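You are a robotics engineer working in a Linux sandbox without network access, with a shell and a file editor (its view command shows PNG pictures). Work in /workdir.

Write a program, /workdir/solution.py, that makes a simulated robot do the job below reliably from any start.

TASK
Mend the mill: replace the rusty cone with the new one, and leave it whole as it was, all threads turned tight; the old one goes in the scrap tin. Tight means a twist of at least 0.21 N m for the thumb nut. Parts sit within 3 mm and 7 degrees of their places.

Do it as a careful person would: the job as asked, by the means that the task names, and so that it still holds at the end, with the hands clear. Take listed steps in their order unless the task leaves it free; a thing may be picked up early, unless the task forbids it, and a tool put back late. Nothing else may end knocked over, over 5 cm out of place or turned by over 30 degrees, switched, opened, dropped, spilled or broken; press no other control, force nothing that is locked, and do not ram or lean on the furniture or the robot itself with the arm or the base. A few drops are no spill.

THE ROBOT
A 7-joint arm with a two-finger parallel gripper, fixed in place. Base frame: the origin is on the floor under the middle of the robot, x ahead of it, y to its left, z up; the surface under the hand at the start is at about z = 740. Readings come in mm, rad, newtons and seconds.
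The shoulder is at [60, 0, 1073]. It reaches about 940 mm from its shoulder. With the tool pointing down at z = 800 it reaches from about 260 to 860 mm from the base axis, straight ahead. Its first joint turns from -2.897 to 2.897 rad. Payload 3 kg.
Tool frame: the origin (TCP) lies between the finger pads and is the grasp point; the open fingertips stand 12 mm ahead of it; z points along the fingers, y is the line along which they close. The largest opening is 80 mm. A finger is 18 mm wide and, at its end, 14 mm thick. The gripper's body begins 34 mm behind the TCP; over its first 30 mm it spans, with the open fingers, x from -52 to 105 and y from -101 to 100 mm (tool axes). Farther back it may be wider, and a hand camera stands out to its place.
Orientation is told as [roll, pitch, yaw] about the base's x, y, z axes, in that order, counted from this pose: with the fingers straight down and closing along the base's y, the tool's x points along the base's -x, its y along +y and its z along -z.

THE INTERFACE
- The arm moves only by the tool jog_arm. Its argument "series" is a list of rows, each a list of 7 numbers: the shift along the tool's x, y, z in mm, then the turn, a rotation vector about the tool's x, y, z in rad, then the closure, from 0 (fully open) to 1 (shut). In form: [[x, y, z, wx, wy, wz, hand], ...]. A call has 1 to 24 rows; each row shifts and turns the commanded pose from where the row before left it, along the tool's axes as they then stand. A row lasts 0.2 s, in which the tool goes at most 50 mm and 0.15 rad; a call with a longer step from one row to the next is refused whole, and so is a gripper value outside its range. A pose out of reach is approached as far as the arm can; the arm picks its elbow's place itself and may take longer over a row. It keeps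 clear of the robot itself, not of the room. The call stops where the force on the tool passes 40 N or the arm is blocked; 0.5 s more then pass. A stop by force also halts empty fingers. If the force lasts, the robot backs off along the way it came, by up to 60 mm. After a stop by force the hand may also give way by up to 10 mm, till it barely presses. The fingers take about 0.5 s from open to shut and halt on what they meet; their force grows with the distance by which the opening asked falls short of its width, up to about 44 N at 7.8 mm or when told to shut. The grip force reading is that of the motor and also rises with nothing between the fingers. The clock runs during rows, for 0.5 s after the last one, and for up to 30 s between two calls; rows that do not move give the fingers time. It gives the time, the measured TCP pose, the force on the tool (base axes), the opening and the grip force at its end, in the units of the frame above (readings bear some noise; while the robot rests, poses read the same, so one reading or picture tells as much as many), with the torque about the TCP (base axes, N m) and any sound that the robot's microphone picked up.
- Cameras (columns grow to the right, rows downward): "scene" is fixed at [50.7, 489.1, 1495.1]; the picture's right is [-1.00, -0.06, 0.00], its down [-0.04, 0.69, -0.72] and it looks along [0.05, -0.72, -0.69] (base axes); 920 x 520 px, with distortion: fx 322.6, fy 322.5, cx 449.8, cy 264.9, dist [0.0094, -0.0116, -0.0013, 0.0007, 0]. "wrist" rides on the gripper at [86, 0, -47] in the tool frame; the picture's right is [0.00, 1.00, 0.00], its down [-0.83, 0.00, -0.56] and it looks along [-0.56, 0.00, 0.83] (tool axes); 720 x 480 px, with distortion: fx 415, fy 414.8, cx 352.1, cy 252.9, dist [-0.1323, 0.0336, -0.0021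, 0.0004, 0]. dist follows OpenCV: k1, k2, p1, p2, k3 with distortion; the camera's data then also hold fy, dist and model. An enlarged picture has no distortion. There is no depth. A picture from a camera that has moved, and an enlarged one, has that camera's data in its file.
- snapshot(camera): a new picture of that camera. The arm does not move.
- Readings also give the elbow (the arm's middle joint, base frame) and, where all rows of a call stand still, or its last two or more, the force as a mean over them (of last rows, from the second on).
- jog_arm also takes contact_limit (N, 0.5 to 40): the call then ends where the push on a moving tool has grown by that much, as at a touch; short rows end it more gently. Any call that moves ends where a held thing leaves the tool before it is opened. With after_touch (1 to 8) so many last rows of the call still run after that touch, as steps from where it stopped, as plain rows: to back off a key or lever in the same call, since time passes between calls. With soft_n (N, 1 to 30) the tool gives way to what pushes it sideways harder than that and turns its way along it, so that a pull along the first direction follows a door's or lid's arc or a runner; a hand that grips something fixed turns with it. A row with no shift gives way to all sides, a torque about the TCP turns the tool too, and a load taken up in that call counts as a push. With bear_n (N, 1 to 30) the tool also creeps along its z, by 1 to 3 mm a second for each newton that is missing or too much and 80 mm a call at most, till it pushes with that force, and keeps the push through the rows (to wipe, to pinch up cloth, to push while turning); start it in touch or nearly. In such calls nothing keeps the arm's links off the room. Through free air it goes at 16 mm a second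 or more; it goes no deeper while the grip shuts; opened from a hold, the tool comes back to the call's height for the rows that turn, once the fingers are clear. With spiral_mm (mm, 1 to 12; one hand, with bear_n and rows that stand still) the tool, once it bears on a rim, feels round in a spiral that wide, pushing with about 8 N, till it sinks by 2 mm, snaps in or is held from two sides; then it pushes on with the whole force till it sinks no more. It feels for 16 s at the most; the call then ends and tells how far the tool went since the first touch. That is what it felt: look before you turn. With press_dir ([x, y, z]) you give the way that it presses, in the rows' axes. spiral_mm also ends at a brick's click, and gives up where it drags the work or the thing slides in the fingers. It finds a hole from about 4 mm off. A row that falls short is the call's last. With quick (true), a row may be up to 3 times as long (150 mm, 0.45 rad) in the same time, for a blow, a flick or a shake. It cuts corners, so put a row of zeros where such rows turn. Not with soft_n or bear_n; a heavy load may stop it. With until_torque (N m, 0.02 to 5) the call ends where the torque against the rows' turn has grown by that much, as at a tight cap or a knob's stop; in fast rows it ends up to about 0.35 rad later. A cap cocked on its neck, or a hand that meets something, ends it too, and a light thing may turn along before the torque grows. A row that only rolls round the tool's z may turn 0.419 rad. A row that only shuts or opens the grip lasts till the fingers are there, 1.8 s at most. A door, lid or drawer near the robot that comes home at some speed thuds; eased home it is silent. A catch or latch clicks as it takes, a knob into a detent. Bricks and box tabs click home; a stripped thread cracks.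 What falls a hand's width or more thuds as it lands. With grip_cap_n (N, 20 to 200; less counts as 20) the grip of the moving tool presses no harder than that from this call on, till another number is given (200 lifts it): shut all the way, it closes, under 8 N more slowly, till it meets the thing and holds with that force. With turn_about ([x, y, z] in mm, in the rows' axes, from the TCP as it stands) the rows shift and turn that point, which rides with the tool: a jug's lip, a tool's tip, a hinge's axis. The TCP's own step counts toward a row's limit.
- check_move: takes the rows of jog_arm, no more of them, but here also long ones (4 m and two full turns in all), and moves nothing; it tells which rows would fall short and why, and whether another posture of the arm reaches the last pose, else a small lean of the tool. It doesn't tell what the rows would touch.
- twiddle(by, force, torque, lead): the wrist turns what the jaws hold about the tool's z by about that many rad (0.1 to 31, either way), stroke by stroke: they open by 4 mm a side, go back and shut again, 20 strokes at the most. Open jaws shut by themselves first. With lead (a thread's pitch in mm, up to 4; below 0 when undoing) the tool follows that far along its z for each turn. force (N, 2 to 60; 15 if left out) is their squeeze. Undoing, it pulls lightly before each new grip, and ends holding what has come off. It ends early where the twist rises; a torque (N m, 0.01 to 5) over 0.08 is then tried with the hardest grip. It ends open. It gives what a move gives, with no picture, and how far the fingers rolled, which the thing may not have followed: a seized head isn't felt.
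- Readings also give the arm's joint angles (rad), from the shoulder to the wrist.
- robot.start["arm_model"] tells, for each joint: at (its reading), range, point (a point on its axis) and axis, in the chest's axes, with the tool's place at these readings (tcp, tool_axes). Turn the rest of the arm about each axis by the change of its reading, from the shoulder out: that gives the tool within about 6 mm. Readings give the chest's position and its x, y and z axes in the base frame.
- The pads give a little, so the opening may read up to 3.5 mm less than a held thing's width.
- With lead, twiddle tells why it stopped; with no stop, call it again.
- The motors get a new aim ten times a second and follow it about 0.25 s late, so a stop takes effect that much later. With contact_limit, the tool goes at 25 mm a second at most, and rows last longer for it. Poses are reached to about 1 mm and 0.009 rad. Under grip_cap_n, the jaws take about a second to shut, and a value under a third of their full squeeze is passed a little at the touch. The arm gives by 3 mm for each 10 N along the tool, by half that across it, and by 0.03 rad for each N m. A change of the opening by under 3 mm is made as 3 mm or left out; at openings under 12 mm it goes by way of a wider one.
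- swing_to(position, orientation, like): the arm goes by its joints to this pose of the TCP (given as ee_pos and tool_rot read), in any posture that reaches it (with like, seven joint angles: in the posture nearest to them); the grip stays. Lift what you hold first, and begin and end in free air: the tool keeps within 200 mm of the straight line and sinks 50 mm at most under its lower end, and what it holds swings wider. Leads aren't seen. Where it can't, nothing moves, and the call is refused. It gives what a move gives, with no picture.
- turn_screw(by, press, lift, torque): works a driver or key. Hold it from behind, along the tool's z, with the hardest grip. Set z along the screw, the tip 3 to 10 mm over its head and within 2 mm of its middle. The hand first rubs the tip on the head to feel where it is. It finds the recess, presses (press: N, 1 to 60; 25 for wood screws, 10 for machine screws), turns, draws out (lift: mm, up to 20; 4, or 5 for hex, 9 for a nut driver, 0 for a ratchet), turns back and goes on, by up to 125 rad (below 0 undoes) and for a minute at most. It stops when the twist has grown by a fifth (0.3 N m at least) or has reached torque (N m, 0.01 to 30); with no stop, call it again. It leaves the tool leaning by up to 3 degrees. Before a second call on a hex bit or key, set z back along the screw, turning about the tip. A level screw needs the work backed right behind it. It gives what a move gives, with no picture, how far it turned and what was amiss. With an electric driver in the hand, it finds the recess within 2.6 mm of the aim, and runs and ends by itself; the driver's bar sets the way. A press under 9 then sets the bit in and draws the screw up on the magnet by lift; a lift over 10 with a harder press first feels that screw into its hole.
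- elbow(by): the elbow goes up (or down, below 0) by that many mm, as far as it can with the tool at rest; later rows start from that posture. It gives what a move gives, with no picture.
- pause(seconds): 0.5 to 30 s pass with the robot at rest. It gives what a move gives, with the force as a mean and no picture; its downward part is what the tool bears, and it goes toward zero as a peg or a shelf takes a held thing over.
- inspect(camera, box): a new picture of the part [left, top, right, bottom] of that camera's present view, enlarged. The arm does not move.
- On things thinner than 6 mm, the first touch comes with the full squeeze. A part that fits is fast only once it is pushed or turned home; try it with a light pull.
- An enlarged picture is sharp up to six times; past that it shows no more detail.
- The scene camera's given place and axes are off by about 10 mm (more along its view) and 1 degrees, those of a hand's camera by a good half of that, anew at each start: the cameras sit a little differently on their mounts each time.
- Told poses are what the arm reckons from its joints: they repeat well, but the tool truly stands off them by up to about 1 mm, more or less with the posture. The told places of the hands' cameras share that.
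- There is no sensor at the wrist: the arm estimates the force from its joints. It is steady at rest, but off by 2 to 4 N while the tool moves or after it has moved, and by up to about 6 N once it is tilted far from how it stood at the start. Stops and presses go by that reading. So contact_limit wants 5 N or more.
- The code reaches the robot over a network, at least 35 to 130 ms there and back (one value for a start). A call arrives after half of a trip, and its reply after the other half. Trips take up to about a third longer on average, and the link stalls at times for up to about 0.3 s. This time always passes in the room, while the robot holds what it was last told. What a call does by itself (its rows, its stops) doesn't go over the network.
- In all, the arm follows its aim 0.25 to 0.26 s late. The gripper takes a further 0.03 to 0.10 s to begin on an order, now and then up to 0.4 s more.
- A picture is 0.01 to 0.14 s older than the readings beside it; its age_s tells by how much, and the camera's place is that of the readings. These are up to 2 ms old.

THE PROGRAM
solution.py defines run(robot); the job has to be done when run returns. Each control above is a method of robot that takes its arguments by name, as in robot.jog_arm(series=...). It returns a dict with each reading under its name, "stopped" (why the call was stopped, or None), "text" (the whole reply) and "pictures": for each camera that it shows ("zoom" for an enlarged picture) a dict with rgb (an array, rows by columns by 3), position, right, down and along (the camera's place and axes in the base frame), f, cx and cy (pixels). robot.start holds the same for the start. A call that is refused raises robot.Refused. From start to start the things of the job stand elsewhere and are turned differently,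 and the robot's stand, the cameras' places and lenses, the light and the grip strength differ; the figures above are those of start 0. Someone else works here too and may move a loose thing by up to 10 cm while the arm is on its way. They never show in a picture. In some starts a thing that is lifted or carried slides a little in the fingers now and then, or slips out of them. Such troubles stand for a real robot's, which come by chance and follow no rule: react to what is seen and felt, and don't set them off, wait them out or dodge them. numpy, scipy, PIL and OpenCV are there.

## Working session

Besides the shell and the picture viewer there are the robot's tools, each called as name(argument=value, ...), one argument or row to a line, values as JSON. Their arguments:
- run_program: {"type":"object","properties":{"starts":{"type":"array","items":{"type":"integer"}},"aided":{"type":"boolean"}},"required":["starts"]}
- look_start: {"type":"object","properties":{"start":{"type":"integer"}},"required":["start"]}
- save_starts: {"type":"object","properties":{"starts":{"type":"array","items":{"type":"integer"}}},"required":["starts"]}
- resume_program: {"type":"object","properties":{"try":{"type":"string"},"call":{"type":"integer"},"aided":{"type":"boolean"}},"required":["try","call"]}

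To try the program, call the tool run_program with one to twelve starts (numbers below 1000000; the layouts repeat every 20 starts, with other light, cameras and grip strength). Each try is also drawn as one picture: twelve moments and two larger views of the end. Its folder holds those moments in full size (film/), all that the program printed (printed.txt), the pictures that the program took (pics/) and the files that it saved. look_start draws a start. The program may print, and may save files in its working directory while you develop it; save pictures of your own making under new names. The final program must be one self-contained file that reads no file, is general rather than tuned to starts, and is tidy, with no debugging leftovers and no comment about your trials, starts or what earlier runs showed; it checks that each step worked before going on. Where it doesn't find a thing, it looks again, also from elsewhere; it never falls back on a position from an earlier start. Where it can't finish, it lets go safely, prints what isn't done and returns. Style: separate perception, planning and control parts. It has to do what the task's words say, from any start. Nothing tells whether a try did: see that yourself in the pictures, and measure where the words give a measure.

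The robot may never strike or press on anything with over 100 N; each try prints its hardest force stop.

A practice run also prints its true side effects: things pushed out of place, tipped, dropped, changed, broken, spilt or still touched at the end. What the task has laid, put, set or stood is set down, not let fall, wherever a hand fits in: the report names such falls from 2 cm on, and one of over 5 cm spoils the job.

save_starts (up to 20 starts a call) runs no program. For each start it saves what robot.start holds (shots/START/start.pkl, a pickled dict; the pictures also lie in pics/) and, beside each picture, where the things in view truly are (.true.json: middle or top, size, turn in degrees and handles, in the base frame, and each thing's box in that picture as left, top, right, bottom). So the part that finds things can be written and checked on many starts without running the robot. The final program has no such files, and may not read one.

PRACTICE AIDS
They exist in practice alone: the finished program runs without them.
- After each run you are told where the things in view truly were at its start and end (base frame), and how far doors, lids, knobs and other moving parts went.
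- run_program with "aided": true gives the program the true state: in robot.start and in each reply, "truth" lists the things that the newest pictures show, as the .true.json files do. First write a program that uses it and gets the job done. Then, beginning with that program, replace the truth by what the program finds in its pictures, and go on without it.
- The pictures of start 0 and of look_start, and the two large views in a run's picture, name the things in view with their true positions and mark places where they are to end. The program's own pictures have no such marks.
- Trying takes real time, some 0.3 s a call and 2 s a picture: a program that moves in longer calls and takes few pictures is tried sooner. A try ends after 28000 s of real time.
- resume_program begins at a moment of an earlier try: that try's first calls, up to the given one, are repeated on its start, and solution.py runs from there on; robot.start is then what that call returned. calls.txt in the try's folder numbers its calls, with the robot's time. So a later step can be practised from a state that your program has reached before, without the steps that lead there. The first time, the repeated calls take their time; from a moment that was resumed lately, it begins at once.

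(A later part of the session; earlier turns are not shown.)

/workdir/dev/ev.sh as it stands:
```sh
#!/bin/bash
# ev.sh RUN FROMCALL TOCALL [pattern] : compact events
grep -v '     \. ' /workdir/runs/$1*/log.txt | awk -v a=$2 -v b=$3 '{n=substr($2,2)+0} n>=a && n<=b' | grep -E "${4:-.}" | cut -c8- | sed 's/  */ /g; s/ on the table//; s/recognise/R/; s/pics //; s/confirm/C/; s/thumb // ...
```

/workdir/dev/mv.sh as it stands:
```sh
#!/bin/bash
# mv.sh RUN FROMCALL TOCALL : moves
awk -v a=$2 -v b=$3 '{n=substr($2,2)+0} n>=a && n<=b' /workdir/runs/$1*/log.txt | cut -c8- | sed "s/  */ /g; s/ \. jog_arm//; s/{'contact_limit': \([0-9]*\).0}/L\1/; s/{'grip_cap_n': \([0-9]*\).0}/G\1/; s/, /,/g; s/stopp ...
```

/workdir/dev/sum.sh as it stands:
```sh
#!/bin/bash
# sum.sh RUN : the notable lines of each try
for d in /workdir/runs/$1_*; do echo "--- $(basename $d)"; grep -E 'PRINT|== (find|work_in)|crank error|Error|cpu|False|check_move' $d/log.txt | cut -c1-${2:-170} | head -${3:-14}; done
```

run_program(
  starts=[41,42,43,44,45,46,47,48,49,50,51,52],
  aided=false,
)

```text
start 41: the program ran to its end; ended at 1257 s after 494 calls; force stops 0; side effects: none; picture: runs/040_start41/film.png
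truly, at the start (base frame, mm): cone middle [783.0, 230.0, 752.0], turned 35.0 degrees; mill housing middle [660.0, 225.0, 814.0], turned -90.0 degrees; seed hopper middle [660.0, 225.0, 852.0], turned -90.0 degrees; hopper lid middle [660.0, 225.0, 886.0], turned -90.0 degrees; mill crank middle [660.0, 194.0, 915.0], turned -90.0 degrees; thumb nut middle [660.0, 225.0, 919.0], turned -90.0 degrees; scrap tin top [669.0, 493.0, 744.0], turned -83.0 degrees; swivel cover middle [425.0, 385.0, 752.0], turned -92.0 degrees
truly, at the end (base frame, mm): mill housing middle [660.0, 224.0, 814.0], turned -91.0 degrees; seed hopper middle [660.0, 224.0, 852.0], turned -91.0 degrees; hopper lid middle [660.0, 225.0, 886.0], turned -91.0 degrees; mill crank middle [659.0, 194.0, 915.0], turned -93.0 degrees; thumb nut middle [660.0, 225.0, 919.0], turned 6.0 degrees; rusty cone middle [669.0, 494.0, 756.0], turned -104.0 degrees; scrap tin top [669.0, 493.0, 744.0], turned -83.0 degrees; poppy mill middle [655.0, 225.0, 832.0], turned -90.0 degrees; red slider middle [605.0, 85.0, 753.0], turned -100.0 degrees; mill leaflet middle [937.0, 147.0, 873.0], turned -90.0 degrees; scrap tin middle [669.0, 493.0, 751.0], turned -83.0 degrees; swivel cover middle [425.0, 385.0, 752.0], turned -92.0 degrees
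The mill is mended and the rusty cone is in the scrap tin.

start 42: the program ran to its end; ended at 1196 s after 486 calls; force stops 0; side effects: none; picture: runs/040_start42/film.png
truly, at the start (base frame, mm): cone middle [592.0, 115.0, 752.0], turned 105.0 degrees; mill housing middle [660.0, 325.0, 814.0], turned -90.0 degrees; seed hopper middle [660.0, 325.0, 852.0], turned -90.0 degrees; hopper lid middle [660.0, 325.0, 886.0], turned -90.0 degrees; mill crank middle [660.0, 294.0, 915.0], turned -90.0 degrees; thumb nut middle [660.0, 325.0, 919.0], turned -90.0 degrees; scrap tin top [663.0, 483.0, 744.0], turned -100.0 degrees; yellow slider middle [555.0, -195.0, 753.0], turned -90.0 degrees; swivel cover middle [571.0, -120.0, 752.0], turned -90.0 degrees; pin cap middle [570.0, -53.0, 748.0], turned -90.0 degrees; blue slider middle [630.0, -195.0, 753.0], turned -90.0 degrees; pin cap middle [640.0, -53.0, 748.0], turned -90.0 degrees
truly, at the end (base frame, mm): mill housing middle [660.0, 326.0, 814.0], turned -90.0 degrees; seed hopper middle [660.0, 325.0, 852.0], turned -89.0 degrees; hopper lid middle [660.0, 325.0, 886.0], turned -89.0 degrees; mill crank middle [660.0, 294.0, 915.0], turned -90.0 degrees; thumb nut middle [660.0, 325.0, 919.0], turned 42.0 degrees; rusty cone middle [665.0, 483.0, 756.0], turned -87.0 degrees; scrap tin top [663.0, 483.0, 744.0], turned -99.0 degrees; poppy mill middle [655.0, 325.0, 832.0], turned -90.0 degrees; mill leaflet middle [877.0, 255.0, 873.0], turned -97.0 degrees; red slider middle [605.0, 185.0, 753.0], turned -100.0 degrees; scrap tin middle [663.0, 483.0, 751.0], turned -99.0 degrees; swivel cover middle [425.0, 485.0, 752.0], turned -92.0 degrees
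Mishap: the arm was stopped in row 7: the held thing left the tool; the commanded pose is now the measured one.
Mishap: the arm was stopped in row 17: the held thing left the tool; the commanded pose is now the measured one.
The mill is mended and the rusty cone is in the scrap tin.

start 43: the program ran to its end; ended at 1394 s after 560 calls; force stops 0; side effects: none; picture: runs/040_start43/film.png
truly, at the start (base frame, mm): cone middle [771.0, -103.0, 752.0], turned -159.0 degrees; mill housing middle [660.0, 125.0, 814.0], turned -90.0 degrees; seed hopper middle [660.0, 125.0, 852.0], turned -90.0 degrees; hopper lid middle [660.0, 125.0, 886.0], turned -90.0 degrees; mill crank middle [660.0, 94.0, 915.0], turned -90.0 degrees; thumb nut middle [660.0, 125.0, 919.0], turned -90.0 degrees; scrap tin top [719.0, 354.0, 744.0], turned -72.0 degrees; swivel cover middle [425.0, 285.0, 752.0], turned -92.0 degrees
truly, at the end (base frame, mm): mill housing middle [660.0, 124.0, 814.0], turned -87.0 degrees; seed hopper middle [661.0, 124.0, 852.0], turned -90.0 degrees; hopper lid middle [661.0, 125.0, 886.0], turned -88.0 degrees; mill crank middle [660.0, 94.0, 915.0], turned -90.0 degrees; thumb nut middle [660.0, 125.0, 919.0], turned 24.0 degrees; rusty cone middle [720.0, 354.0, 756.0], turned -120.0 degrees; scrap tin top [719.0, 354.0, 744.0], turned -72.0 degrees; poppy mill middle [655.0, 125.0, 832.0], turned -90.0 degrees; red slider middle [605.0, -15.0, 753.0], turned -100.0 degrees; mill leaflet middle [949.0, 25.0, 873.0], turned -91.0 degrees; scrap tin middle [719.0, 354.0, 751.0], turned -72.0 degrees; swivel cover middle [425.0, 285.0, 752.0], turned -92.0 degrees
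Mishap: the grinding ring has left the fingers.
Mishap: the arm was stopped in row 4: the held thing left the tool; the commanded pose is now the measured one.
Mishap: the arm was stopped in row 5: the force on the tool changed by as much as was asked; the commanded pose now lies on the row's line, as far along as the tool got.
The mill is mended and the rusty cone is in the scrap tin.

start 44: the program ran to its end; ended at 1351 s after 535 calls; force stops 0; side effects: none; picture: runs/040_start44/film.png
truly, at the start (base frame, mm): cone middle [710.0, -20.0, 752.0], turned -101.0 degrees; mill housing middle [660.0, 125.0, 814.0], turned -90.0 degrees; seed hopper middle [660.0, 125.0, 852.0], turned -90.0 degrees; hopper lid middle [660.0, 125.0, 886.0], turned -90.0 degrees; mill crank middle [660.0, 94.0, 915.0], turned -90.0 degrees; thumb nut middle [660.0, 125.0, 919.0], turned -90.0 degrees; scrap tin top [720.0, 369.0, 744.0], turned -122.0 degrees; pin cap middle [570.0, -253.0, 748.0], turned -90.0 degrees; pin cap middle [640.0, -253.0, 748.0], turned -90.0 degrees; red slider middle [605.0, -15.0, 753.0], turned -100.0 degrees; swivel cover middle [571.0, -320.0, 752.0], turned -90.0 degrees
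truly, at the end (base frame, mm): mill housing middle [661.0, 126.0, 814.0], turned -91.0 degrees; seed hopper middle [661.0, 126.0, 852.0], turned -91.0 degrees; hopper lid middle [661.0, 125.0, 886.0], turned -91.0 degrees; mill crank middle [660.0, 94.0, 915.0], turned -92.0 degrees; thumb nut middle [661.0, 125.0, 919.0], turned -173.0 degrees; rusty cone middle [721.0, 370.0, 756.0], turned -120.0 degrees; scrap tin top [720.0, 369.0, 744.0], turned -122.0 degrees; poppy mill middle [656.0, 125.0, 832.0], turned -90.0 degrees; mill leaflet middle [878.0, -37.0, 873.0], turned -97.0 degrees; red slider middle [605.0, -15.0, 753.0], turned -100.0 degrees; scrap tin middle [720.0, 369.0, 751.0], turned -122.0 degrees; swivel cover middle [425.0, 285.0, 752.0], turned -92.0 degrees
Mishap: the fingers missed the crank.
The mill is mended and the rusty cone is in the scrap tin.

start 45: the program ran to its end; ended at 1366 s after 567 calls; force stops 0; side effects: none; picture: runs/040_start45/film.png
truly, at the start (base frame, mm): cone middle [710.0, 81.0, 752.0], turned -7.0 degrees; mill housing middle [660.0, 225.0, 814.0], turned -90.0 degrees; seed hopper middle [660.0, 225.0, 852.0], turned -90.0 degrees; hopper lid middle [660.0, 225.0, 886.0], turned -90.0 degrees; mill crank middle [660.0, 194.0, 915.0], turned -90.0 degrees; thumb nut middle [660.0, 225.0, 919.0], turned -90.0 degrees; scrap tin top [854.0, 392.0, 744.0], turned -94.0 degrees; swivel cover middle [425.0, 385.0, 752.0], turned -92.0 degrees; poppy mill middle [655.0, 225.0, 832.0], turned -90.0 degrees
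truly, at the end (base frame, mm): mill housing middle [661.0, 224.0, 814.0], turned -82.0 degrees; seed hopper middle [661.0, 225.0, 852.0], turned -90.0 degrees; hopper lid middle [660.0, 225.0, 886.0], turned -89.0 degrees; mill crank middle [660.0, 194.0, 915.0], turned -91.0 degrees; thumb nut middle [660.0, 225.0, 919.0], turned -151.0 degrees; rusty cone middle [834.0, 377.0, 756.0], turned 150.0 degrees; scrap tin top [853.0, 383.0, 744.0], turned -94.0 degrees; poppy mill middle [655.0, 225.0, 832.0], turned -90.0 degrees; red slider middle [605.0, 85.0, 753.0], turned -100.0 degrees; mill leaflet middle [876.0, 34.0, 873.0], turned -89.0 degrees; scrap tin middle [853.0, 383.0, 751.0], turned -94.0 degrees; swivel cover middle [425.0, 385.0, 752.0], turned -92.0 degrees
Mishap: the arm was stopped in row 8: the held thing left the tool; the commanded pose is now the measured one.
Mishap: the arm was stopped in row 6: the held thing left the tool; the commanded pose is now the measured one.
Mishap: the arm was stopped in row 5: the held thing left the tool; the commanded pose is now the measured one.
The mill is mended and the rusty cone is in the scrap tin.

start 46: the program ran to its end; ended at 1552 s after 624 calls; force stops 0; side effects: none; picture: runs/040_start46/film.png
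truly, at the start (base frame, mm): cone middle [780.0, 154.0, 752.0], turned -159.0 degrees; mill housing middle [660.0, 325.0, 814.0], turned -90.0 degrees; seed hopper middle [660.0, 325.0, 852.0], turned -90.0 degrees; hopper lid middle [660.0, 325.0, 886.0], turned -90.0 degrees; mill crank middle [660.0, 294.0, 915.0], turned -90.0 degrees; thumb nut middle [660.0, 325.0, 919.0], turned -90.0 degrees; scrap tin top [714.0, 486.0, 744.0], turned -87.0 degrees; red slider middle [605.0, 185.0, 753.0], turned -100.0 degrees; poppy mill middle [655.0, 325.0, 832.0], turned -90.0 degrees; pin cap middle [570.0, -53.0, 748.0], turned -90.0 degrees; pin cap middle [640.0, -53.0, 748.0], turned -90.0 degrees
truly, at the end (base frame, mm): mill housing middle [659.0, 325.0, 814.0], turned 166.0 degrees; seed hopper middle [660.0, 326.0, 852.0], turned -103.0 degrees; hopper lid middle [660.0, 325.0, 886.0], turned -89.0 degrees; mill crank middle [660.0, 294.0, 915.0], turned -91.0 degrees; thumb nut middle [659.0, 325.0, 919.0], turned 42.0 degrees; rusty cone middle [704.0, 487.0, 756.0], turned -44.0 degrees; scrap tin top [714.0, 486.0, 744.0], turned -87.0 degrees; poppy mill middle [654.0, 325.0, 832.0], turned -90.0 degrees; mill leaflet middle [938.0, 295.0, 873.0], turned -90.0 degrees; red slider middle [605.0, 185.0, 753.0], turned -100.0 degrees; scrap tin middle [714.0, 486.0, 751.0], turned -87.0 degrees; swivel cover middle [425.0, 485.0, 752.0], turned -92.0 degrees
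Mishap: the arm was stopped in row 7: the held thing left the tool; the commanded pose is now the measured one.
Mishap: the arm was stopped in row 3: the held thing left the tool; the commanded pose is now the measured one.
The mill is mended and the rusty cone is in the scrap tin.

start 47: the program ran to its end; ended at 1238 s after 465 calls; force stops 0; side effects: none; picture: runs/040_start47/film.png
truly, at the start (base frame, mm): cone middle [752.0, -90.0, 752.0], turned 110.0 degrees; mill housing middle [710.0, 125.0, 814.0], turned -90.0 degrees; seed hopper middle [710.0, 125.0, 852.0], turned -90.0 degrees; hopper lid middle [710.0, 125.0, 886.0], turned -90.0 degrees; mill crank middle [710.0, 94.0, 915.0], turned -90.0 degrees; thumb nut middle [710.0, 125.0, 919.0], turned -90.0 degrees; scrap tin top [769.0, 294.0, 744.0], turned -91.0 degrees
truly, at the end (base frame, mm): mill housing middle [712.0, 126.0, 814.0], turned -88.0 degrees; seed hopper middle [712.0, 126.0, 852.0], turned -91.0 degrees; hopper lid middle [711.0, 126.0, 886.0], turned -92.0 degrees; mill crank middle [710.0, 95.0, 915.0], turned -93.0 degrees; thumb nut middle [711.0, 125.0, 919.0], turned -158.0 degrees; rusty cone middle [771.0, 292.0, 756.0], turned -105.0 degrees; scrap tin top [769.0, 294.0, 744.0], turned -91.0 degrees; poppy mill middle [706.0, 125.0, 832.0], turned -91.0 degrees; mill leaflet middle [981.0, 57.0, 873.0], turned -90.0 degrees; red slider middle [655.0, -15.0, 753.0], turned -100.0 degrees; scrap tin middle [769.0, 294.0, 751.0], turned -91.0 degrees; swivel cover middle [475.0, 285.0, 752.0], turned -92.0 degrees
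The mill is mended and the rusty cone is in the scrap tin.

start 48: the program ran to its end; ended at 1208 s after 465 calls; force stops 0; side effects: none; picture: runs/040_start48/film.png
truly, at the start (base frame, mm): cone middle [677.0, 92.0, 752.0], turned -28.0 degrees; mill housing middle [660.0, 225.0, 814.0], turned -90.0 degrees; seed hopper middle [660.0, 225.0, 852.0], turned -90.0 degrees; hopper lid middle [660.0, 225.0, 886.0], turned -90.0 degrees; mill crank middle [660.0, 194.0, 915.0], turned -90.0 degrees; thumb nut middle [660.0, 225.0, 919.0], turned -90.0 degrees; scrap tin top [709.0, 448.0, 744.0], turned -127.0 degrees; red slider middle [605.0, 85.0, 753.0], turned -100.0 degrees; poppy mill middle [655.0, 225.0, 832.0], turned -90.0 degrees; pin cap middle [570.0, -153.0, 748.0], turned -90.0 degrees
truly, at the end (base frame, mm): mill housing middle [660.0, 225.0, 814.0], turned -90.0 degrees; seed hopper middle [660.0, 225.0, 852.0], turned -90.0 degrees; hopper lid middle [660.0, 225.0, 886.0], turned -90.0 degrees; mill crank middle [659.0, 194.0, 915.0], turned -92.0 degrees; thumb nut middle [660.0, 225.0, 919.0], turned 7.0 degrees; rusty cone middle [710.0, 448.0, 756.0], turned -103.0 degrees; scrap tin top [709.0, 448.0, 744.0], turned -127.0 degrees; poppy mill middle [655.0, 225.0, 832.0], turned -90.0 degrees; mill leaflet middle [873.0, 142.0, 873.0], turned -96.0 degrees; red slider middle [605.0, 85.0, 753.0], turned -100.0 degrees; scrap tin middle [709.0, 448.0, 751.0], turned -127.0 degrees; swivel cover middle [425.0, 385.0, 752.0], turned -92.0 degrees
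The mill is mended and the rusty cone is in the scrap tin.

start 49: the program ran to its end; ended at 1157 s after 463 calls; force stops 0; side effects: none; picture: runs/040_start49/film.png
truly, at the start (base frame, mm): cone middle [667.0, -39.0, 752.0], turned -141.0 degrees; mill housing middle [660.0, 225.0, 814.0], turned -90.0 degrees; seed hopper middle [660.0, 225.0, 852.0], turned -90.0 degrees; hopper lid middle [660.0, 225.0, 886.0], turned -90.0 degrees; mill crank middle [660.0, 194.0, 915.0], turned -90.0 degrees; thumb nut middle [660.0, 225.0, 919.0], turned -90.0 degrees; scrap tin top [665.0, 452.0, 744.0], turned -114.0 degrees
truly, at the end (base frame, mm): mill housing middle [659.0, 224.0, 814.0], turned -88.0 degrees; seed hopper middle [660.0, 223.0, 852.0], turned -91.0 degrees; hopper lid middle [660.0, 224.0, 886.0], turned -91.0 degrees; mill crank middle [659.0, 194.0, 915.0], turned -93.0 degrees; thumb nut middle [660.0, 225.0, 919.0], turned -168.0 degrees; rusty cone middle [666.0, 451.0, 756.0], turned -106.0 degrees; scrap tin top [665.0, 452.0, 744.0], turned -114.0 degrees; poppy mill middle [655.0, 225.0, 832.0], turned -90.0 degrees; red slider middle [605.0, 85.0, 753.0], turned -100.0 degrees; mill leaflet middle [953.0, 152.0, 873.0], turned -90.0 degrees; scrap tin middle [665.0, 452.0, 751.0], turned -114.0 degrees; swivel cover middle [425.0, 385.0, 752.0], turned -92.0 degrees
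The mill is mended and the rusty cone is in the scrap tin.

start 50: the program ran to its end; ended at 1232 s after 471 calls; force stops 0; side effects: none; picture: runs/040_start50/film.png
truly, at the start (base frame, mm): cone middle [669.0, -168.0, 752.0], turned 67.0 degrees; mill housing middle [660.0, 125.0, 814.0], turned -90.0 degrees; seed hopper middle [660.0, 125.0, 852.0], turned -90.0 degrees; hopper lid middle [660.0, 125.0, 886.0], turned -90.0 degrees; mill crank middle [660.0, 94.0, 915.0], turned -90.0 degrees; thumb nut middle [660.0, 125.0, 919.0], turned -90.0 degrees; scrap tin top [739.0, 283.0, 744.0], turned -104.0 degrees; swivel cover middle [425.0, 285.0, 752.0], turned -92.0 degrees; poppy mill middle [655.0, 125.0, 832.0], turned -90.0 degrees
truly, at the end (base frame, mm): mill housing middle [659.0, 125.0, 814.0], turned -90.0 degrees; seed hopper middle [659.0, 125.0, 852.0], turned -90.0 degrees; hopper lid middle [660.0, 126.0, 886.0], turned -91.0 degrees; mill crank middle [660.0, 95.0, 915.0], turned -91.0 degrees; thumb nut middle [660.0, 125.0, 919.0], turned 172.0 degrees; rusty cone middle [740.0, 282.0, 756.0], turned -135.0 degrees; scrap tin top [739.0, 283.0, 744.0], turned -104.0 degrees; poppy mill middle [655.0, 125.0, 832.0], turned -90.0 degrees; red slider middle [605.0, -15.0, 753.0], turned -100.0 degrees; mill leaflet middle [940.0, 49.0, 873.0], turned -87.0 degrees; scrap tin middle [739.0, 283.0, 751.0], turned -104.0 degrees; swivel cover middle [425.0, 285.0, 752.0], turned -92.0 degrees
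The mill is mended and the rusty cone is in the scrap tin.

start 51: the program ran to its end; ended at 1267 s after 514 calls; force stops 0; side effects: none; picture: runs/040_start51/film.png
truly, at the start (base frame, mm): cone middle [684.0, 62.0, 752.0], turned 69.0 degrees; mill housing middle [660.0, 225.0, 814.0], turned -90.0 degrees; seed hopper middle [660.0, 225.0, 852.0], turned -90.0 degrees; hopper lid middle [660.0, 225.0, 886.0], turned -90.0 degrees; mill crank middle [660.0, 194.0, 915.0], turned -90.0 degrees; thumb nut middle [660.0, 225.0, 919.0], turned -90.0 degrees; scrap tin top [671.0, 465.0, 744.0], turned -82.0 degrees; swivel cover middle [425.0, 385.0, 752.0], turned -92.0 degrees
truly, at the end (base frame, mm): mill housing middle [661.0, 225.0, 814.0], turned -91.0 degrees; seed hopper middle [661.0, 225.0, 852.0], turned -90.0 degrees; hopper lid middle [661.0, 225.0, 886.0], turned -90.0 degrees; mill crank middle [660.0, 194.0, 915.0], turned -90.0 degrees; thumb nut middle [660.0, 225.0, 919.0], turned -148.0 degrees; rusty cone middle [672.0, 466.0, 756.0], turned -105.0 degrees; scrap tin top [671.0, 465.0, 744.0], turned -82.0 degrees; poppy mill middle [655.0, 225.0, 832.0], turned -90.0 degrees; mill leaflet middle [883.0, 110.0, 873.0], turned -93.0 degrees; red slider middle [605.0, 85.0, 753.0], turned -100.0 degrees; scrap tin middle [671.0, 465.0, 751.0], turned -82.0 degrees; swivel cover middle [425.0, 385.0, 752.0], turned -92.0 degrees
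Mishap: the fingers missed the crank.
The mill is mended and the rusty cone is in the scrap tin.

start 52: the program ran to its end; ended at 1185 s after 500 calls; force stops 0; side effects: none; picture: runs/040_start52/film.png
truly, at the start (base frame, mm): cone middle [826.0, 128.0, 752.0], turned -168.0 degrees; mill housing middle [710.0, 125.0, 814.0], turned -90.0 degrees; seed hopper middle [710.0, 125.0, 852.0], turned -90.0 degrees; hopper lid middle [710.0, 125.0, 886.0], turned -90.0 degrees; mill crank middle [710.0, 94.0, 915.0], turned -90.0 degrees; thumb nut middle [710.0, 125.0, 919.0], turned -90.0 degrees; scrap tin top [696.0, 383.0, 744.0], turned -78.0 degrees
truly, at the end (base frame, mm): mill housing middle [710.0, 126.0, 814.0], turned -89.0 degrees; seed hopper middle [710.0, 126.0, 852.0], turned -87.0 degrees; hopper lid middle [710.0, 126.0, 886.0], turned -90.0 degrees; mill crank middle [710.0, 94.0, 915.0], turned -91.0 degrees; thumb nut middle [710.0, 125.0, 919.0], turned -134.0 degrees; rusty cone middle [697.0, 384.0, 756.0], turned -77.0 degrees; scrap tin top [696.0, 383.0, 744.0], turned -78.0 degrees; poppy mill middle [705.0, 125.0, 832.0], turned -90.0 degrees; red slider middle [655.0, -15.0, 753.0], turned -100.0 degrees; mill leaflet middle [970.0, -10.0, 873.0], turned -90.0 degrees; scrap tin middle [696.0, 383.0, 751.0], turned -78.0 degrees; swivel cover middle [475.0, 285.0, 752.0], turned -92.0 degrees
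The mill is mended and the rusty cone is in the scrap tin.
```

View /workdir/runs/040_start46/film.png

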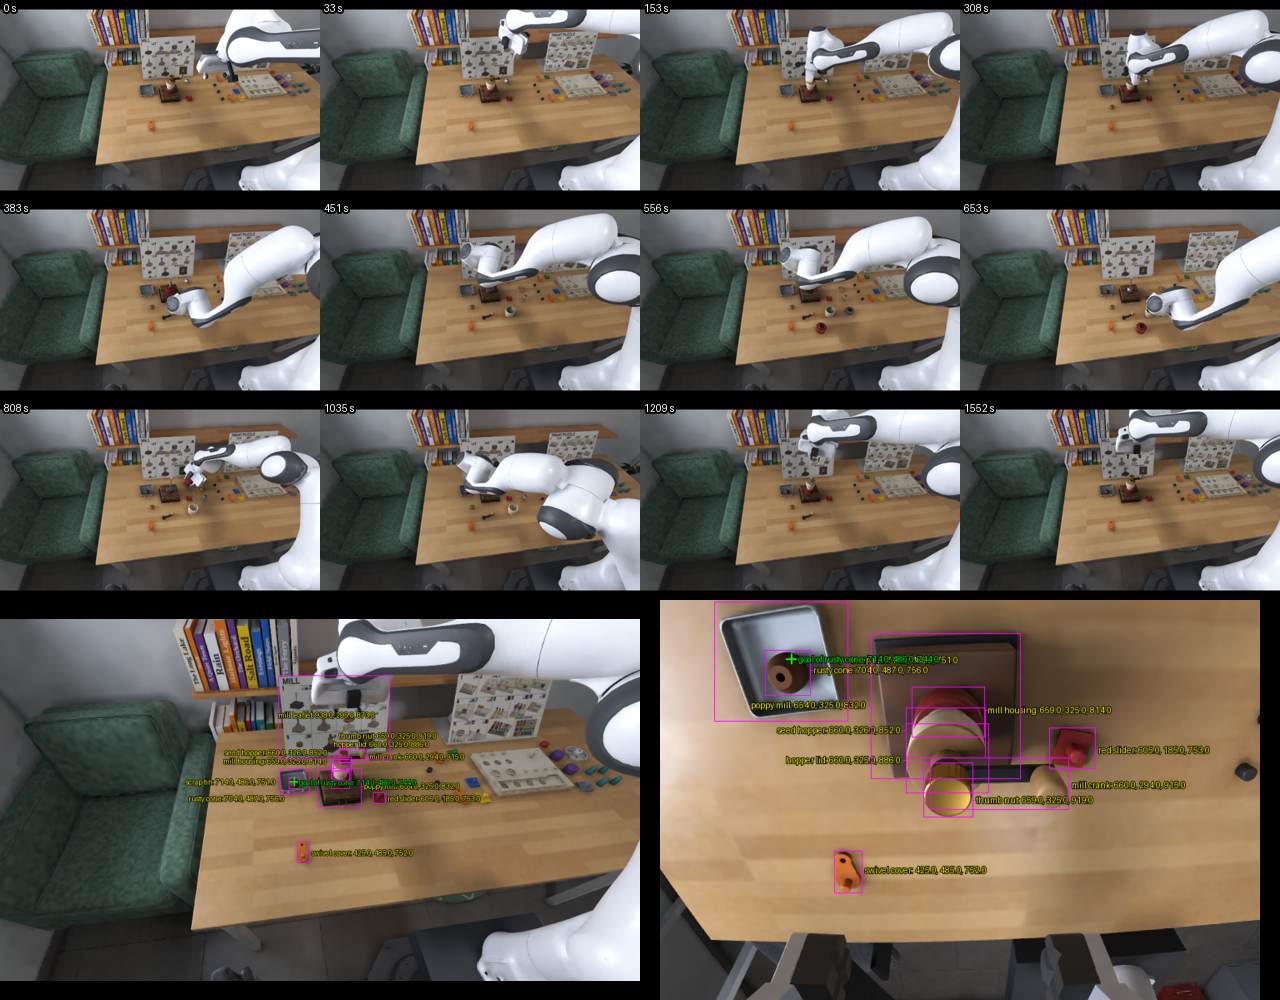

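```bash
cd /workdir; dev/sum.sh 040 150 16; ls runs/040_start46; cat runs/040_start46/printed.txt | tail -5
```

```text
--- 040_start41
  41.9 #27 == take thumb nut on the table False
 301.2 #54 == take crank on the table False
 337.0 #75 == take lid on the table False
 370.8 #95 == take hopper on the table False
 405.4 #116 == take feed worm on the table False
 443.0 #138 == take housing on the table False
 481.1 #160 == take grinding ring on the table False
 518.3 #181 == take rusty cone in the tin False
 574.2 #207 == take new cone seated False
 613.1 #228 == find new cone
 626.9 #240 == take new cone seated False
 680.3 #266 == take grinding ring seated False
 722.7 #291 == take housing seated False
 769.9 #319 == take feed worm seated False
 818.2 #347 == take hopper seated False
 857.6 #372 == take lid seated False
--- 040_start42
  40.0 #27 == take thumb nut on the table False
 297.0 #54 == take crank on the table False
 327.7 #74 == take lid on the table False
 362.6 #95 == take hopper on the table False
 395.4 #115 == take feed worm on the table False
 431.7 #136 == take housing on the table False
 469.7 #159 == take grinding ring on the table False
 497.1 #173 PRINT Mishap: the arm was stopped in row 7: the held thing left the tool; the commanded pose is now the measured one.
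 502.2 #176 == find grinding ring
 516.7 #188 == take rusty cone in the tin False
 543.9 #200 PRINT Mishap: the arm was stopped in row 17: the held thing left the tool; the commanded pose is now the measured one.
 604.9 #229 == take new cone seated False
 657.0 #259 == take grinding ring seated False
 699.5 #285 == take housing seated False
 742.5 #311 == take feed worm seated False
 786.1 #336 == take hopper seated False
--- 040_start43
  38.9 #27   recognise crank False pics 4 6 spot [660.7 125.1 915.7]
  70.0 #40 == take thumb nut on the table False
 319.8 #67 == take crank on the table False
 360.1 #89 == take lid on the table False
 395.1 #110 == take hopper on the table False
 428.0 #130 == take feed worm on the table False
 464.0 #152 == take housing on the table False
 500.0 #174 == take grinding ring on the table False
 536.2 #195 == take rusty cone in the tin False
 592.7 #222 == take new cone seated False
 632.0 #246 == work_in [661.3 125.1 826.5   2.4   0.7  -0. ]
 661.5 #256 == take grinding ring seated False
 698.7 #278 PRINT Mishap: the grinding ring has left the fingers.
 709.8 #284 == take housing seated False
 754.7 #312 == take feed worm seated False
 794.9 #337 == take hopper seated False
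--- 040_start44
  42.7 #27 == take thumb nut on the table False
 287.5 #54 == take crank on the table False
 328.5 #76 == take lid on the table False
 364.1 #96 == take hopper on the table False
 398.7 #116 == take feed worm on the table False
 436.3 #138 == take housing on the table False
 473.4 #160 == take grinding ring on the table False
 511.0 #181 == take rusty cone in the tin False
 568.5 #208 == take new cone seated False
 602.0 #229 == find new cone
 616.5 #241 == take new cone seated False
 674.5 #268 == take grinding ring seated False
 719.9 #295 == take housing seated False
 763.9 #322 == take feed worm seated False
 789.6 #340 == work_in [661.4 126.9 958.6  -1.    0.7   0. ]
 810.3 #348 == take hopper seated False
--- 040_start45
  39.7 #27 == take thumb nut on the table False
 270.2 #46 PRINT Mishap: the arm was stopped in row 8: the held thing left the tool; the commanded pose is now the measured one.
 275.3 #49 == find thumb nut
 293.8 #62   recognise thumb nut False pics 11 4 spot [561.3 403.4 750.3]
 317.1 #80 == take crank on the table False
 357.1 #102 == take lid on the table False
 391.0 #123 == take hopper on the table False
 422.2 #143 == take feed worm on the table False
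 457.8 #165 == take housing on the table False
 493.5 #187 == take grinding ring on the table False
 529.6 #209 == take rusty cone in the tin False
 605.5 #238 == take new cone seated False
 652.1 #258 == find new cone
 668.5 #270 == take new cone seated False
 718.6 #296 == take grinding ring seated False
 766.3 #325 == take housing seated False
--- 040_start46
  38.3 #27 == take thumb nut on the table False
 295.7 #54 == take crank on the table False
 326.5 #74 == take lid on the table False
 358.8 #95 == take hopper on the table False
 392.2 #115 == take feed worm on the table False
 430.4 #137 == take housing on the table False
 468.6 #160 == take grinding ring on the table False
 505.5 #182 == take rusty cone in the tin False
 525.6 #194 PRINT Mishap: the arm was stopped in row 7: the held thing left the tool; the commanded pose is now the measured one.
 588.1 #223 == take new cone seated False
 619.6 #244 == work_in [659.2 325.  826.5   2.6   0.7  -0. ]
 649.4 #254 == take grinding ring seated False
 691.2 #279 == take housing seated False
 706.7 #291 PRINT Mishap: the arm was stopped in row 3: the held thing left the tool; the commanded pose is now the measured one.
 711.9 #294 == find housing
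 729.0 #306   recognise housing False pics 35 4 spot [428.7 328.4 750.5]
--- 040_start47
  45.2 #27 == take thumb nut on the table False
 290.2 #54 == take crank on the table False
 330.9 #76 == take lid on the table False
 365.4 #96 == take hopper on the table False
 399.1 #116 == take feed worm on the table False
 437.2 #138 == take housing on the table False
 473.8 #159 == take grinding ring on the table False
 513.4 #181 == take rusty cone in the tin False
 573.0 #207 == take new cone seated False
 603.8 #227 == work_in [711.7 126.3 931.9  -1.8   0.7   0. ]
 632.6 #237 == take grinding ring seated False
 676.9 #263 == take housing seated False
 722.5 #290 == take feed worm seated False
 766.0 #316 == take hopper seated False
 807.6 #342 == take lid seated False
 834.0 #360 == work_in [712.3 126.1 937.3  -0.8   0.    0. ]
--- 040_start48
  41.6 #27 == take thumb nut on the table False
 301.0 #54 == take crank on the table False
 341.9 #76 == take lid on the table False
 375.7 #96 == take hopper on the table False
 410.6 #117 == take feed worm on the table False
 448.2 #139 == take housing on the table False
 485.9 #161 == take grinding ring on the table False
 523.9 #183 == take rusty cone in the tin False
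 583.5 #211 == take new cone seated False
 633.1 #240 == take grinding ring seated False
 675.9 #265 == take housing seated False
 718.8 #291 == take feed worm seated False
 762.1 #317 == take hopper seated False
 801.7 #342 == take lid seated False
 839.9 #367 == take crank seated False
 880.5 #393 == take thumb nut seated False
--- 040_start49
  40.5 #27 == take thumb nut on the table False
 284.0 #54 == take crank on the table False
 324.4 #76 == take lid on the table False
 359.4 #96 == take hopper on the table False
 393.5 #117 == take feed worm on the table False
 430.8 #139 == take housing on the table False
 467.3 #160 == take grinding ring on the table False
 506.6 #183 == take rusty cone in the tin False
 558.7 #209 == take new cone seated False
 606.1 #237 == take grinding ring seated False
 651.4 #264 == take housing seated False
 695.3 #291 == take feed worm seated False
 737.2 #317 == take hopper seated False
 775.7 #342 == take lid seated False
 813.5 #367 == take crank seated False
 850.9 #391 == take thumb nut seated False
--- 040_start50
  39.5 #27 == take thumb nut on the table False
 320.8 #57 == take crank on the table False
 362.8 #79 == take lid on the table False
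 398.1 #99 == take hopper on the table False
 430.8 #119 == take feed worm on the table False
 467.8 #141 == take housing on the table False
 504.3 #163 == take grinding ring on the table False
 541.3 #184 == take rusty cone in the tin False
 602.0 #211 == take new cone seated False
 656.6 #242 == take grinding ring seated False
 702.5 #269 == take housing seated False
 746.3 #296 == take feed worm seated False
 786.4 #321 == take hopper seated False
 827.1 #347 == take lid seated False
 865.0 #372 == take crank seated False
 902.9 #396 == take thumb nut seated False
--- 040_start51
  39.5 #27 == take thumb nut on the table False
 282.6 #54 == take crank on the table False
 322.6 #76 == take lid on the table False
 355.9 #96 == take hopper on the table False
 389.1 #117 == take feed worm on the table False
 425.1 #139 == take housing on the table False
 461.9 #161 == take grinding ring on the table False
 498.2 #182 == take rusty cone in the tin False
 552.5 #209 == take new cone seated False
 597.9 #237   confirm new cone False pic 29 [659.7 225.5 792.6] sup 0.24 seated 
 597.9 #237 == find new cone
 612.2 #249 == take grinding ring seated False
 654.7 #274 == take housing seated False
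 700.6 #303 == take feed worm seated False
 745.8 #329 == take hopper seated False
 783.5 #354 == take lid seated False
--- 040_start52
  38.8 #27 == take thumb nut on the table False
 278.6 #54 == take crank on the table False
 315.4 #76 == take lid on the table False
 347.7 #96 == take hopper on the table False
 379.5 #116 == take feed worm on the table False
 415.9 #138 == take housing on the table False
 451.0 #159 == take grinding ring on the table False
 487.4 #181 == take rusty cone in the tin False
 536.5 #207 == take new cone seated False
 580.6 #229 == find new cone
 594.2 #241 == take new cone seated False
 647.0 #267 == take grinding ring seated False
 694.2 #295 == take housing seated False
 737.8 #323 == take feed worm seated False
 779.6 #349 == take hopper seated False
 817.1 #374 == take lid seated False
calls.txt
chg39.pkl
film
film.png
log.txt
pics
printed.txt
rec38.pkl
rec43.pkl
rec47.pkl
rec52.pkl
rec57.pkl
rec68.pkl
rec86.pkl
rec9.pkl
solution.py
state115.pkl
state137.pkl
state160.pkl
state182.pkl
state223.pkl
state254.pkl
state27.pkl
state279.pkl
state439.pkl
state464.pkl
state501.pkl
state526.pkl
state54.pkl
state550.pkl
state74.pkl
state95.pkl
Mishap: the arm was stopped in row 7: the held thing left the tool; the commanded pose is now the measured one.
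Mishap: the arm was stopped in row 3: the held thing left the tool; the commanded pose is now the measured one.
The mill is mended and the rusty cone is in the scrap tin.
```

```bash
cd /workdir; sed -i 's/|False|/|(confirm|recognise).* False|/' dev/sum.sh; dev/sum.sh 040 130 30 | sed 's/the arm was stopped in //; s/the commanded.*//' | cut -c8-
```

```text
_start41
#228 == find new cone
#482 == find crank
#494   crank error -2.7
#494 PRINT The mill is mended and the rusty cone is in the scrap tin.
#494 cpu 157.031141778
_start42
#173 PRINT Mishap: row 7: the held thing left the tool; 
#176 == find grinding ring
#200 PRINT Mishap: row 17: the held thing left the tool; 
#474 == find crank
#486   crank error -0.4
#486 PRINT The mill is mended and the rusty cone is in the scrap tin.
#486 cpu 153.844716437
_start43
#27   recognise crank False pics 4 6 spot [660.7 125.1 915.7]
#246 == work_in [661.3 125.1 826.5   2.4   0.7  -0. ]
#278 PRINT Mishap: the grinding ring has left the fingers.
#400 PRINT Mishap: row 4: the held thing left the tool; 
#403 == find crank
#415   recognise crank False pics 50 4 spot [704.4  92.5 798.5]
#428   recognise crank False pics 54 4 spot [661.1 125.2 915.7]
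#450 PRINT Mishap: row 5: the force on the tool changed by as much as was asked; 
#452 == find crank
#479 == work_in [662.5 124.5 928.    1.8   0.   -0. ]
#504 == work_in [661.1 125.1 930.6   1.3  -0.    0. ]
#548 == find crank
#560   crank error 0.8
#560 PRINT The mill is mended and the rusty cone is in the scrap tin.
#560 cpu 259.95839372
_start44
#229 == find new cone
#340 == work_in [661.4 126.9 958.6  -1.    0.7   0. ]
#391 == work_in [661.6 126.4 936.1  -1.3  -0.   -0. ]
#408 PRINT Mishap: the fingers missed the crank.
#411 == find crank
#423   recognise crank False pics 51 4 spot [ 640.4 -131.7  757.1]
#454 == work_in [662.  126.6 926.7   1.6  -0.    0. ]
#479 == work_in [661.6 126.4 929.7   0.8  -0.   -0. ]
#523 == find crank
#535   crank error -1.6
#535 PRINT The mill is mended and the rusty cone is in the scrap tin.
#535 cpu 207.642888427
_start45
#46 PRINT Mishap: row 8: the held thing left the tool; 
#49 == find thumb nut
#62   recognise thumb nut False pics 11 4 spot [561.3 403.4 750.3]
#258 == find new cone
#335 PRINT Mishap: row 6: the held thing left the tool; 
#338 == find housing
#431 PRINT Mishap: row 5: the held thing left the tool; 
#434 == find lid
#554 == find crank
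#567   crank error -1.2
#567 PRINT The mill is mended and the rusty cone is in the scrap tin.
#567 cpu 220.934856845
_start46
#194 PRINT Mishap: row 7: the held thing left the tool; 
#244 == work_in [659.2 325.  826.5   2.6   0.7  -0. ]
#291 PRINT Mishap: row 3: the held thing left the tool; 
#294 == find housing
#306   recognise housing False pics 35 4 spot [428.7 328.4 750.5]
#337 == find housing
#369 == find housing
#398 == find housing
#467   confirm hopper False pic 64 [478.5 225.4 740.5] sup -0.01 on the table 
#467 == find hopper
#611 == find crank
#624   crank error -0.3
#624 PRINT The mill is mended and the rusty cone is in the scrap tin.
#624 cpu 336.54571286199996
_start47
#227 == work_in [711.7 126.3 931.9  -1.8   0.7   0. ]
#360 == work_in [712.3 126.1 937.3  -0.8   0.    0. ]
#409 == work_in [712.2 125.8 930.2  -1.3   0.    0. ]
#453 == find crank
#465   crank error -1.9
#465 PRINT The mill is mended and the rusty cone is in the scrap tin.
#465 cpu 145.95716805
_start48
#453 == find crank
#465   crank error -0.6
#465 PRINT The mill is mended and the rusty cone is in the scrap tin.
#465 cpu 145.141490407
_start49
#451 == find crank
#463   crank error -1.3
#463 PRINT The mill is mended and the rusty cone is in the scrap tin.
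#463 cpu 140.56564249299998
_start50
#459 == find crank
#471   crank error -0.3
#471 PRINT The mill is mended and the rusty cone is in the scrap tin.
#471 cpu 148.592692349
_start51
#237   confirm new cone False pic 29 [659.7 225.5 792.6] sup 0.24 seated 
#237 == find new cone
#388 PRINT Mishap: the fingers missed the crank.
#391 == find crank
#404   recognise crank False pics 50 4 spot [459.4 505.7 756.8]
#502 == find crank
#514   crank error 0.3
#514 PRINT The mill is mended and the rusty cone is in the scrap tin.
#514 cpu 199.288051032
_start52
#229 == find new cone
#393 == work_in [710.3 126.8 936.9  -1.3  -0.    0. ]
#487 == find crank
#500   crank error -0.0
#500 PRINT The mill is mended and the rusty cone is in the scrap tin.
#500 cpu 158.75363071499999
```

```bash
cd /workdir; for s in 41 42 43 44 45 46 47 48 49 50 51 52; do echo "-- $s"; grep twiddle runs/040_start$s/log.txt | tail -2 | sed 's/  */ /g; s/.lead.: 1.25, //; s/\[[^]]*\] \[[^]]*\] F \[[^]]*\]//' | cut -c1-230; done; grep -hiE 'crack|thud|click' runs/040_*/log.txt | sed 's/  */ /g' | awk '{print $(NF-7),$(NF-6),$(NF-5),$(NF-4)}' | sort | uniq -c
```

```text
-- 41
1163.2 #449 . twiddle 0 {'by': 31, 'force': 20.0, 'torque': 0.08}  w 46.7 g 0.1 the twist at the wrist rose to the torque asked for 8.168 q3 0.2 elb 1323
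1227.4 #473 . twiddle 0 {'by': 31, 'force': 60.0, 'torque': 0.35}  w 45.2 g 0.0 the twist at the wrist rose to the torque asked for 4.451 q3 0.1 elb 1323
-- 42
1117.3 #440 . twiddle 0 {'by': 31, 'force': 20.0, 'torque': 0.08}  w 45.5 g 0.1 the twist at the wrist rose to the torque asked for 8.849 q3 0.0 elb 1298
1166.4 #464 . twiddle 0 {'by': 31, 'force': 60.0, 'torque': 0.35}  w 45.0 g 0.0 the twist at the wrist rose to the torque asked for 0.82 q3 0.3 elb 1294
-- 43
1308.4 #515 . twiddle 0 {'by': 31, 'force': 20.0, 'torque': 0.08}  w 45.1 g 0.0 the twist at the wrist rose to the torque asked for 5.707 q3 -0.0 elb 1337
1364.5 #539 . twiddle 0 {'by': 31, 'force': 60.0, 'torque': 0.35}  w 44.9 g 0.1 the twist at the wrist rose to the torque asked for 1.012 q3 0.3 elb 1336
-- 44
1258.7 #490 . twiddle 0 {'by': 31, 'force': 20.0, 'torque': 0.08}  w 46.0 g 0.0 the twist at the wrist rose to the torque asked for 9.495 q3 0.2 elb 1335
1322.5 #514 . twiddle 0 {'by': 31, 'force': 60.0, 'torque': 0.35}  w 45.0 g 0.1 the twist at the wrist rose to the torque asked for 4.224 q3 -0.1 elb 1337
-- 45
1283.1 #521 . twiddle 0 {'by': 31, 'force': 20.0, 'torque': 0.08}  w 46.0 g 0.0 the twist at the wrist rose to the torque asked for 11.31 q3 -0.1 elb 1322
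1332.2 #545 . twiddle 0 {'by': 31, 'force': 60.0, 'torque': 0.35}  w 45.8 g 0.0 the twist at the wrist rose to the torque asked for 1.501 q3 -0.0 elb 1323
-- 46
1469.6 #578 . twiddle 0 {'by': 31, 'force': 20.0, 'torque': 0.08}  w 45.6 g 0.0 the twist at the wrist rose to the torque asked for 8.884 q3 -0.1 elb 1297
1519.0 #602 . twiddle 0 {'by': 31, 'force': 60.0, 'torque': 0.35}  w 44.8 g 0.2 the twist at the wrist rose to the torque asked for 0.82 q3 0.2 elb 1296
-- 47
1146.7 #420 . twiddle 0 {'by': 31, 'force': 20.0, 'torque': 0.08}  w 44.9 g 0.2 the twist at the wrist rose to the torque asked for 5.131 q3 0.4 elb 1305
1209.3 #444 . twiddle 0 {'by': 31, 'force': 60.0, 'torque': 0.35}  w 44.9 g 0.0 the twist at the wrist rose to the torque asked for 3.84 q3 0.0 elb 1311
-- 48
1114.9 #420 . twiddle 0 {'by': 31, 'force': 20.0, 'torque': 0.08}  w 45.6 g 0.1 the twist at the wrist rose to the torque asked for 8.168 q3 -0.1 elb 1323
1178.4 #444 . twiddle 0 {'by': 31, 'force': 60.0, 'torque': 0.35}  w 44.8 g 0.1 the twist at the wrist rose to the torque asked for 3.752 q3 0.0 elb 1323
-- 49
1065.0 #418 . twiddle 0 {'by': 31, 'force': 20.0, 'torque': 0.08}  w 45.8 g 0.2 the twist at the wrist rose to the torque asked for 7.959 q3 -0.1 elb 1322
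1128.5 #442 . twiddle 0 {'by': 31, 'force': 60.0, 'torque': 0.35}  w 44.9 g 0.1 the twist at the wrist rose to the torque asked for 3.56 q3 0.0 elb 1323
-- 50
1146.1 #426 . twiddle 0 {'by': 31, 'force': 20.0, 'torque': 0.08}  w 45.3 g 0.1 the twist at the wrist rose to the torque asked for 1.117 q3 -0.1 elb 1338
1204.5 #450 . twiddle 0 {'by': 31, 'force': 60.0, 'torque': 0.35}  w 44.9 g 0.1 the twist at the wrist rose to the torque asked for 1.902 q3 0.2 elb 1337
-- 51
1189.4 #469 . twiddle 0 {'by': 31, 'force': 20.0, 'torque': 0.08}  w 46.0 g 0.0 the twist at the wrist rose to the torque asked for 11.31 q3 -0.1 elb 1323
1238.8 #493 . twiddle 0 {'by': 31, 'force': 60.0, 'torque': 0.35}  w 45.1 g 0.1 the twist at the wrist rose to the torque asked for 1.012 q3 0.0 elb 1323
-- 52
1106.4 #454 . twiddle 0 {'by': 31, 'force': 20.0, 'torque': 0.08}  w 45.0 g 0.1 the twist at the wrist rose to the torque asked for 7.819 q3 0.0 elb 1311
1154.4 #478 . twiddle 0 {'by': 31, 'force': 60.0, 'torque': 0.35}  w 45.0 g 0.0 the twist at the wrist rose to the torque asked for 0.82 q3 0.2 elb 1309
      3 the measured one thud
```

```bash
cd /workdir; W=190 dev/ev.sh 040_start42 188 229; W=190 dev/ev.sh 040_start46 182 223; W=190 dev/ev.sh 040_start43 256 284;  W=190 dev/ev.sh 040_start43 385 480; W=170 dev/mv.sh 040_start43 440 452
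```

```text
#188 R grinding ring True 23 4 sup [88. 95. 88. 91.] w 606 [340.8 383.2 751.9] 
#188 == bring rusty cone in the tin
#188 == take rusty cone in the tin False
#191 C mill True pic 27 [659.9 323.9 738.9] sup 0.72 -0.2 
#191 grasp rusty cone mill [659.9 323.9 807.9] [149.8 42. 5.7] 58
#200 PRINT the arm was stopped in row 17: the held thing left the tool; the commanded pose is now the measured one.
#200 == free_hand
#203 == take rusty cone in the tin True
#206 C mill True pic 28 [659. 324.4 738.9] sup 0.67 -0.4 
#206 C rusty cone True pic 28 [659. 324.4 792. ] sup 0.49 seated 
#206 grasp rusty cone mill [659. 324.4 808. ] [149.6 42. 5.7] 58
#216 == set_down in the tin
#220 C scrap tin True pic 29 [664.4 482.4 738.9] sup 0.80 80.2 
#224 lower rusty cone 2.6
#229 C rusty cone True pic 30 [665.4 482.1 742.9] sup 0.83 in the tin 
#229 == bring new cone seated
#229 == take new cone seated False
#182 C grinding ring True pic 23 [480.8 84.4 740.5] sup 0.89 
#182 == bring rusty cone in the tin
#182 == take rusty cone in the tin False
#185 C mill True pic 24 [659.3 325.5 740.5] sup 0.73 0.2 
#185 grasp rusty cone mill [659.3 325.5 809.5] [120.2 42. 5.7] 58
#194 PRINT the arm was stopped in row 7: the held thing left the tool; the commanded pose is now the measured one.
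#194 == free_hand
#197 == take rusty cone in the tin True
#200 C mill True pic 25 [659. 325.8 740.5] sup 0.66 0.2 
#200 C rusty cone True pic 25 [659. 325.8 793.1] sup 0.55 seated 
#200 grasp rusty cone mill [659. 325.8 809.1] [120.2 42. 5.7] 58
#210 == set_down in the tin
#214 C scrap tin True pic 26 [713.5 486.8 740.5] sup 0.91 2.6 
#218 lower rusty cone 1.4
#223 C rusty cone True pic 27 [704. 486.6 744.5] sup 0.80 in the tin 
#223 == bring new cone seated
#223 == take new cone seated False
#256 C mill True pic 33 [661.1 125.2 740.5] sup 0.66 -0.1 
#256 == bring grinding ring seated
#256 == take grinding ring seated False
#260 C grinding ring True pic 34 [379.6 47.1 740.5] sup 0.88 
#260 grasp grinding ring mill [379.6 47.1 773. ] [-30. 42. 0.] 72
#267 == seat
#272 C mill True pic 35 [660.8 124.4 740.5] sup 0.70 -0.1 
#278 PRINT the grinding ring has left the fingers.
#278 == free_hand
#281 == take grinding ring seated True
#284 C mill True pic 36 [661. 125. 740.5] sup 0.73 -0.1 
#284 C grinding ring True pic 36 [661. 125. 793.9] sup 0.71 seated 
#284 == bring housing seated
#284 == take housing seated False
#387 C mill True pic 48 [661.1 125.2 740.5] sup 0.73 -0.1 
#387 == bring crank seated
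#387 == take crank seated False
#390 C crank True pic 49 [640.9 -101.6 740.5] sup 0.67 
#390 grasp crank mill [640.9 -101.6 751.5] [-80.5 0. 0. ] 42
#397 == seat
#400 PRINT the arm was stopped in row 4: the held thing left the tool; the commanded pose is now the measured one.
#400 == free_hand
#403 == take crank seated True
#403 == find crank
#415 R crank False 50 4 spot [704.4 92.5 798.5]
#428 R crank False 54 4 spot [661.1 125.2 915.7]
#432 changes crank pic 58 ref 5 [(808, 72, 752), (843, 31, 752)] true None
#444 R crank True 59 4 sup [74. 75. 76. 79.] w 490 [815.3 63.7 757.7] 
#444 taking cost crank True 4.6
#444 grasp crank mill [800.1 90.8 751.5] [-49.3 0. 0. ] 42
#450 PRINT the arm was stopped in row 5: the force on the tool changed by as much as was asked; the commanded pose now lies on the row's line, as far along as the tool got.
#450 == free_hand
#452 == take crank seated True
#452 == find crank
#464 R crank True 63 4 sup [69. 75. 76. 80.] w 461 [815.3 63.8 757.7] 
#464 taking cost crank True 5.3
#464 grasp crank mill [800. 90.9 751.5] [131. 0. 0.] 42
#471 == seat
#475 C mill True pic 67 [662.4 124.9 740.5] sup 0.60 -0.0 
#479 == work_in [662.5 124.5 928. 1.8 0. -0. ]
#440 15 [799.7,54.3,897.1] [0.003,0.002,1.1] F [-0.2,-1.1,0.1] w 13.9 g 0.0 q3 -0.1 elb 1234
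#443 12 [786.0,94.4,894.8] [0.005,0.367,2.438] F [0.0,-2.1,-0.3] w 13.9 g 0.0 q3 -0.0 elb 1270
#444 recognise crank True pics 59 4 spot [808.8 72.7 752.4] sup [74. 75. 76. 79.] w 490 [815.3 63.7 757.7] 
#444 taking cost crank True 4.6
#444 grasp crank mill [800.1 90.8 751.5] [-49.3 0. 0. ] 42
#445 2 G200 [785.9,94.4,894.7] [0.005,0.367,2.437] F [0.1,-2.2,-0.1] w 42.0 g 0.0 q3 -0.0 elb 1270
#447 24 [799.7,91.7,888.4] [0.0,0.026,-0.608] F [1.4,-1.3,0.1] w 42.0 g 0.1 q3 -0.3 elb 1218
#448 3 [800.8,91.7,887.2] [-0.002,-0.005,-0.859] F [-2.4,0.0,-0.4] w 42.0 g 0.0 q3 -0.4 elb 1218
#449 5 [800.6,91.5,779.0] [0.002,-0.003,-0.859] F [-0.7,-1.7,0.2] w 42.0 g 0.1 q3 -0.3 elb 1164
#450 5 L9 [801.8,91.3,765.2] [0.01,-0.005,-0.857] F [-0.2,-3.2,0.3] w 42.0 g 0.0 row 5: TOUCH
#450 PRINT Mishap: the arm was row 5: TOUCH
#450 == free_hand
#451 . pause 0 {'seconds': 1.5} [801.7,91.3,765.0] [0.009,-0.005,-0.857] F [-0.1,-3.2,0.3] w 42.0 g 0.1 q3 -0.3 elb 1155
#452 6 L14 [801.5,90.9,789.6] [0.009,-0.005,-0.857] F [-1.2,-2.1,0.7] w 42.0 g 0.1 q3 -0.3 elb 1171
#452 == take crank seated True
#452 == find crank
```

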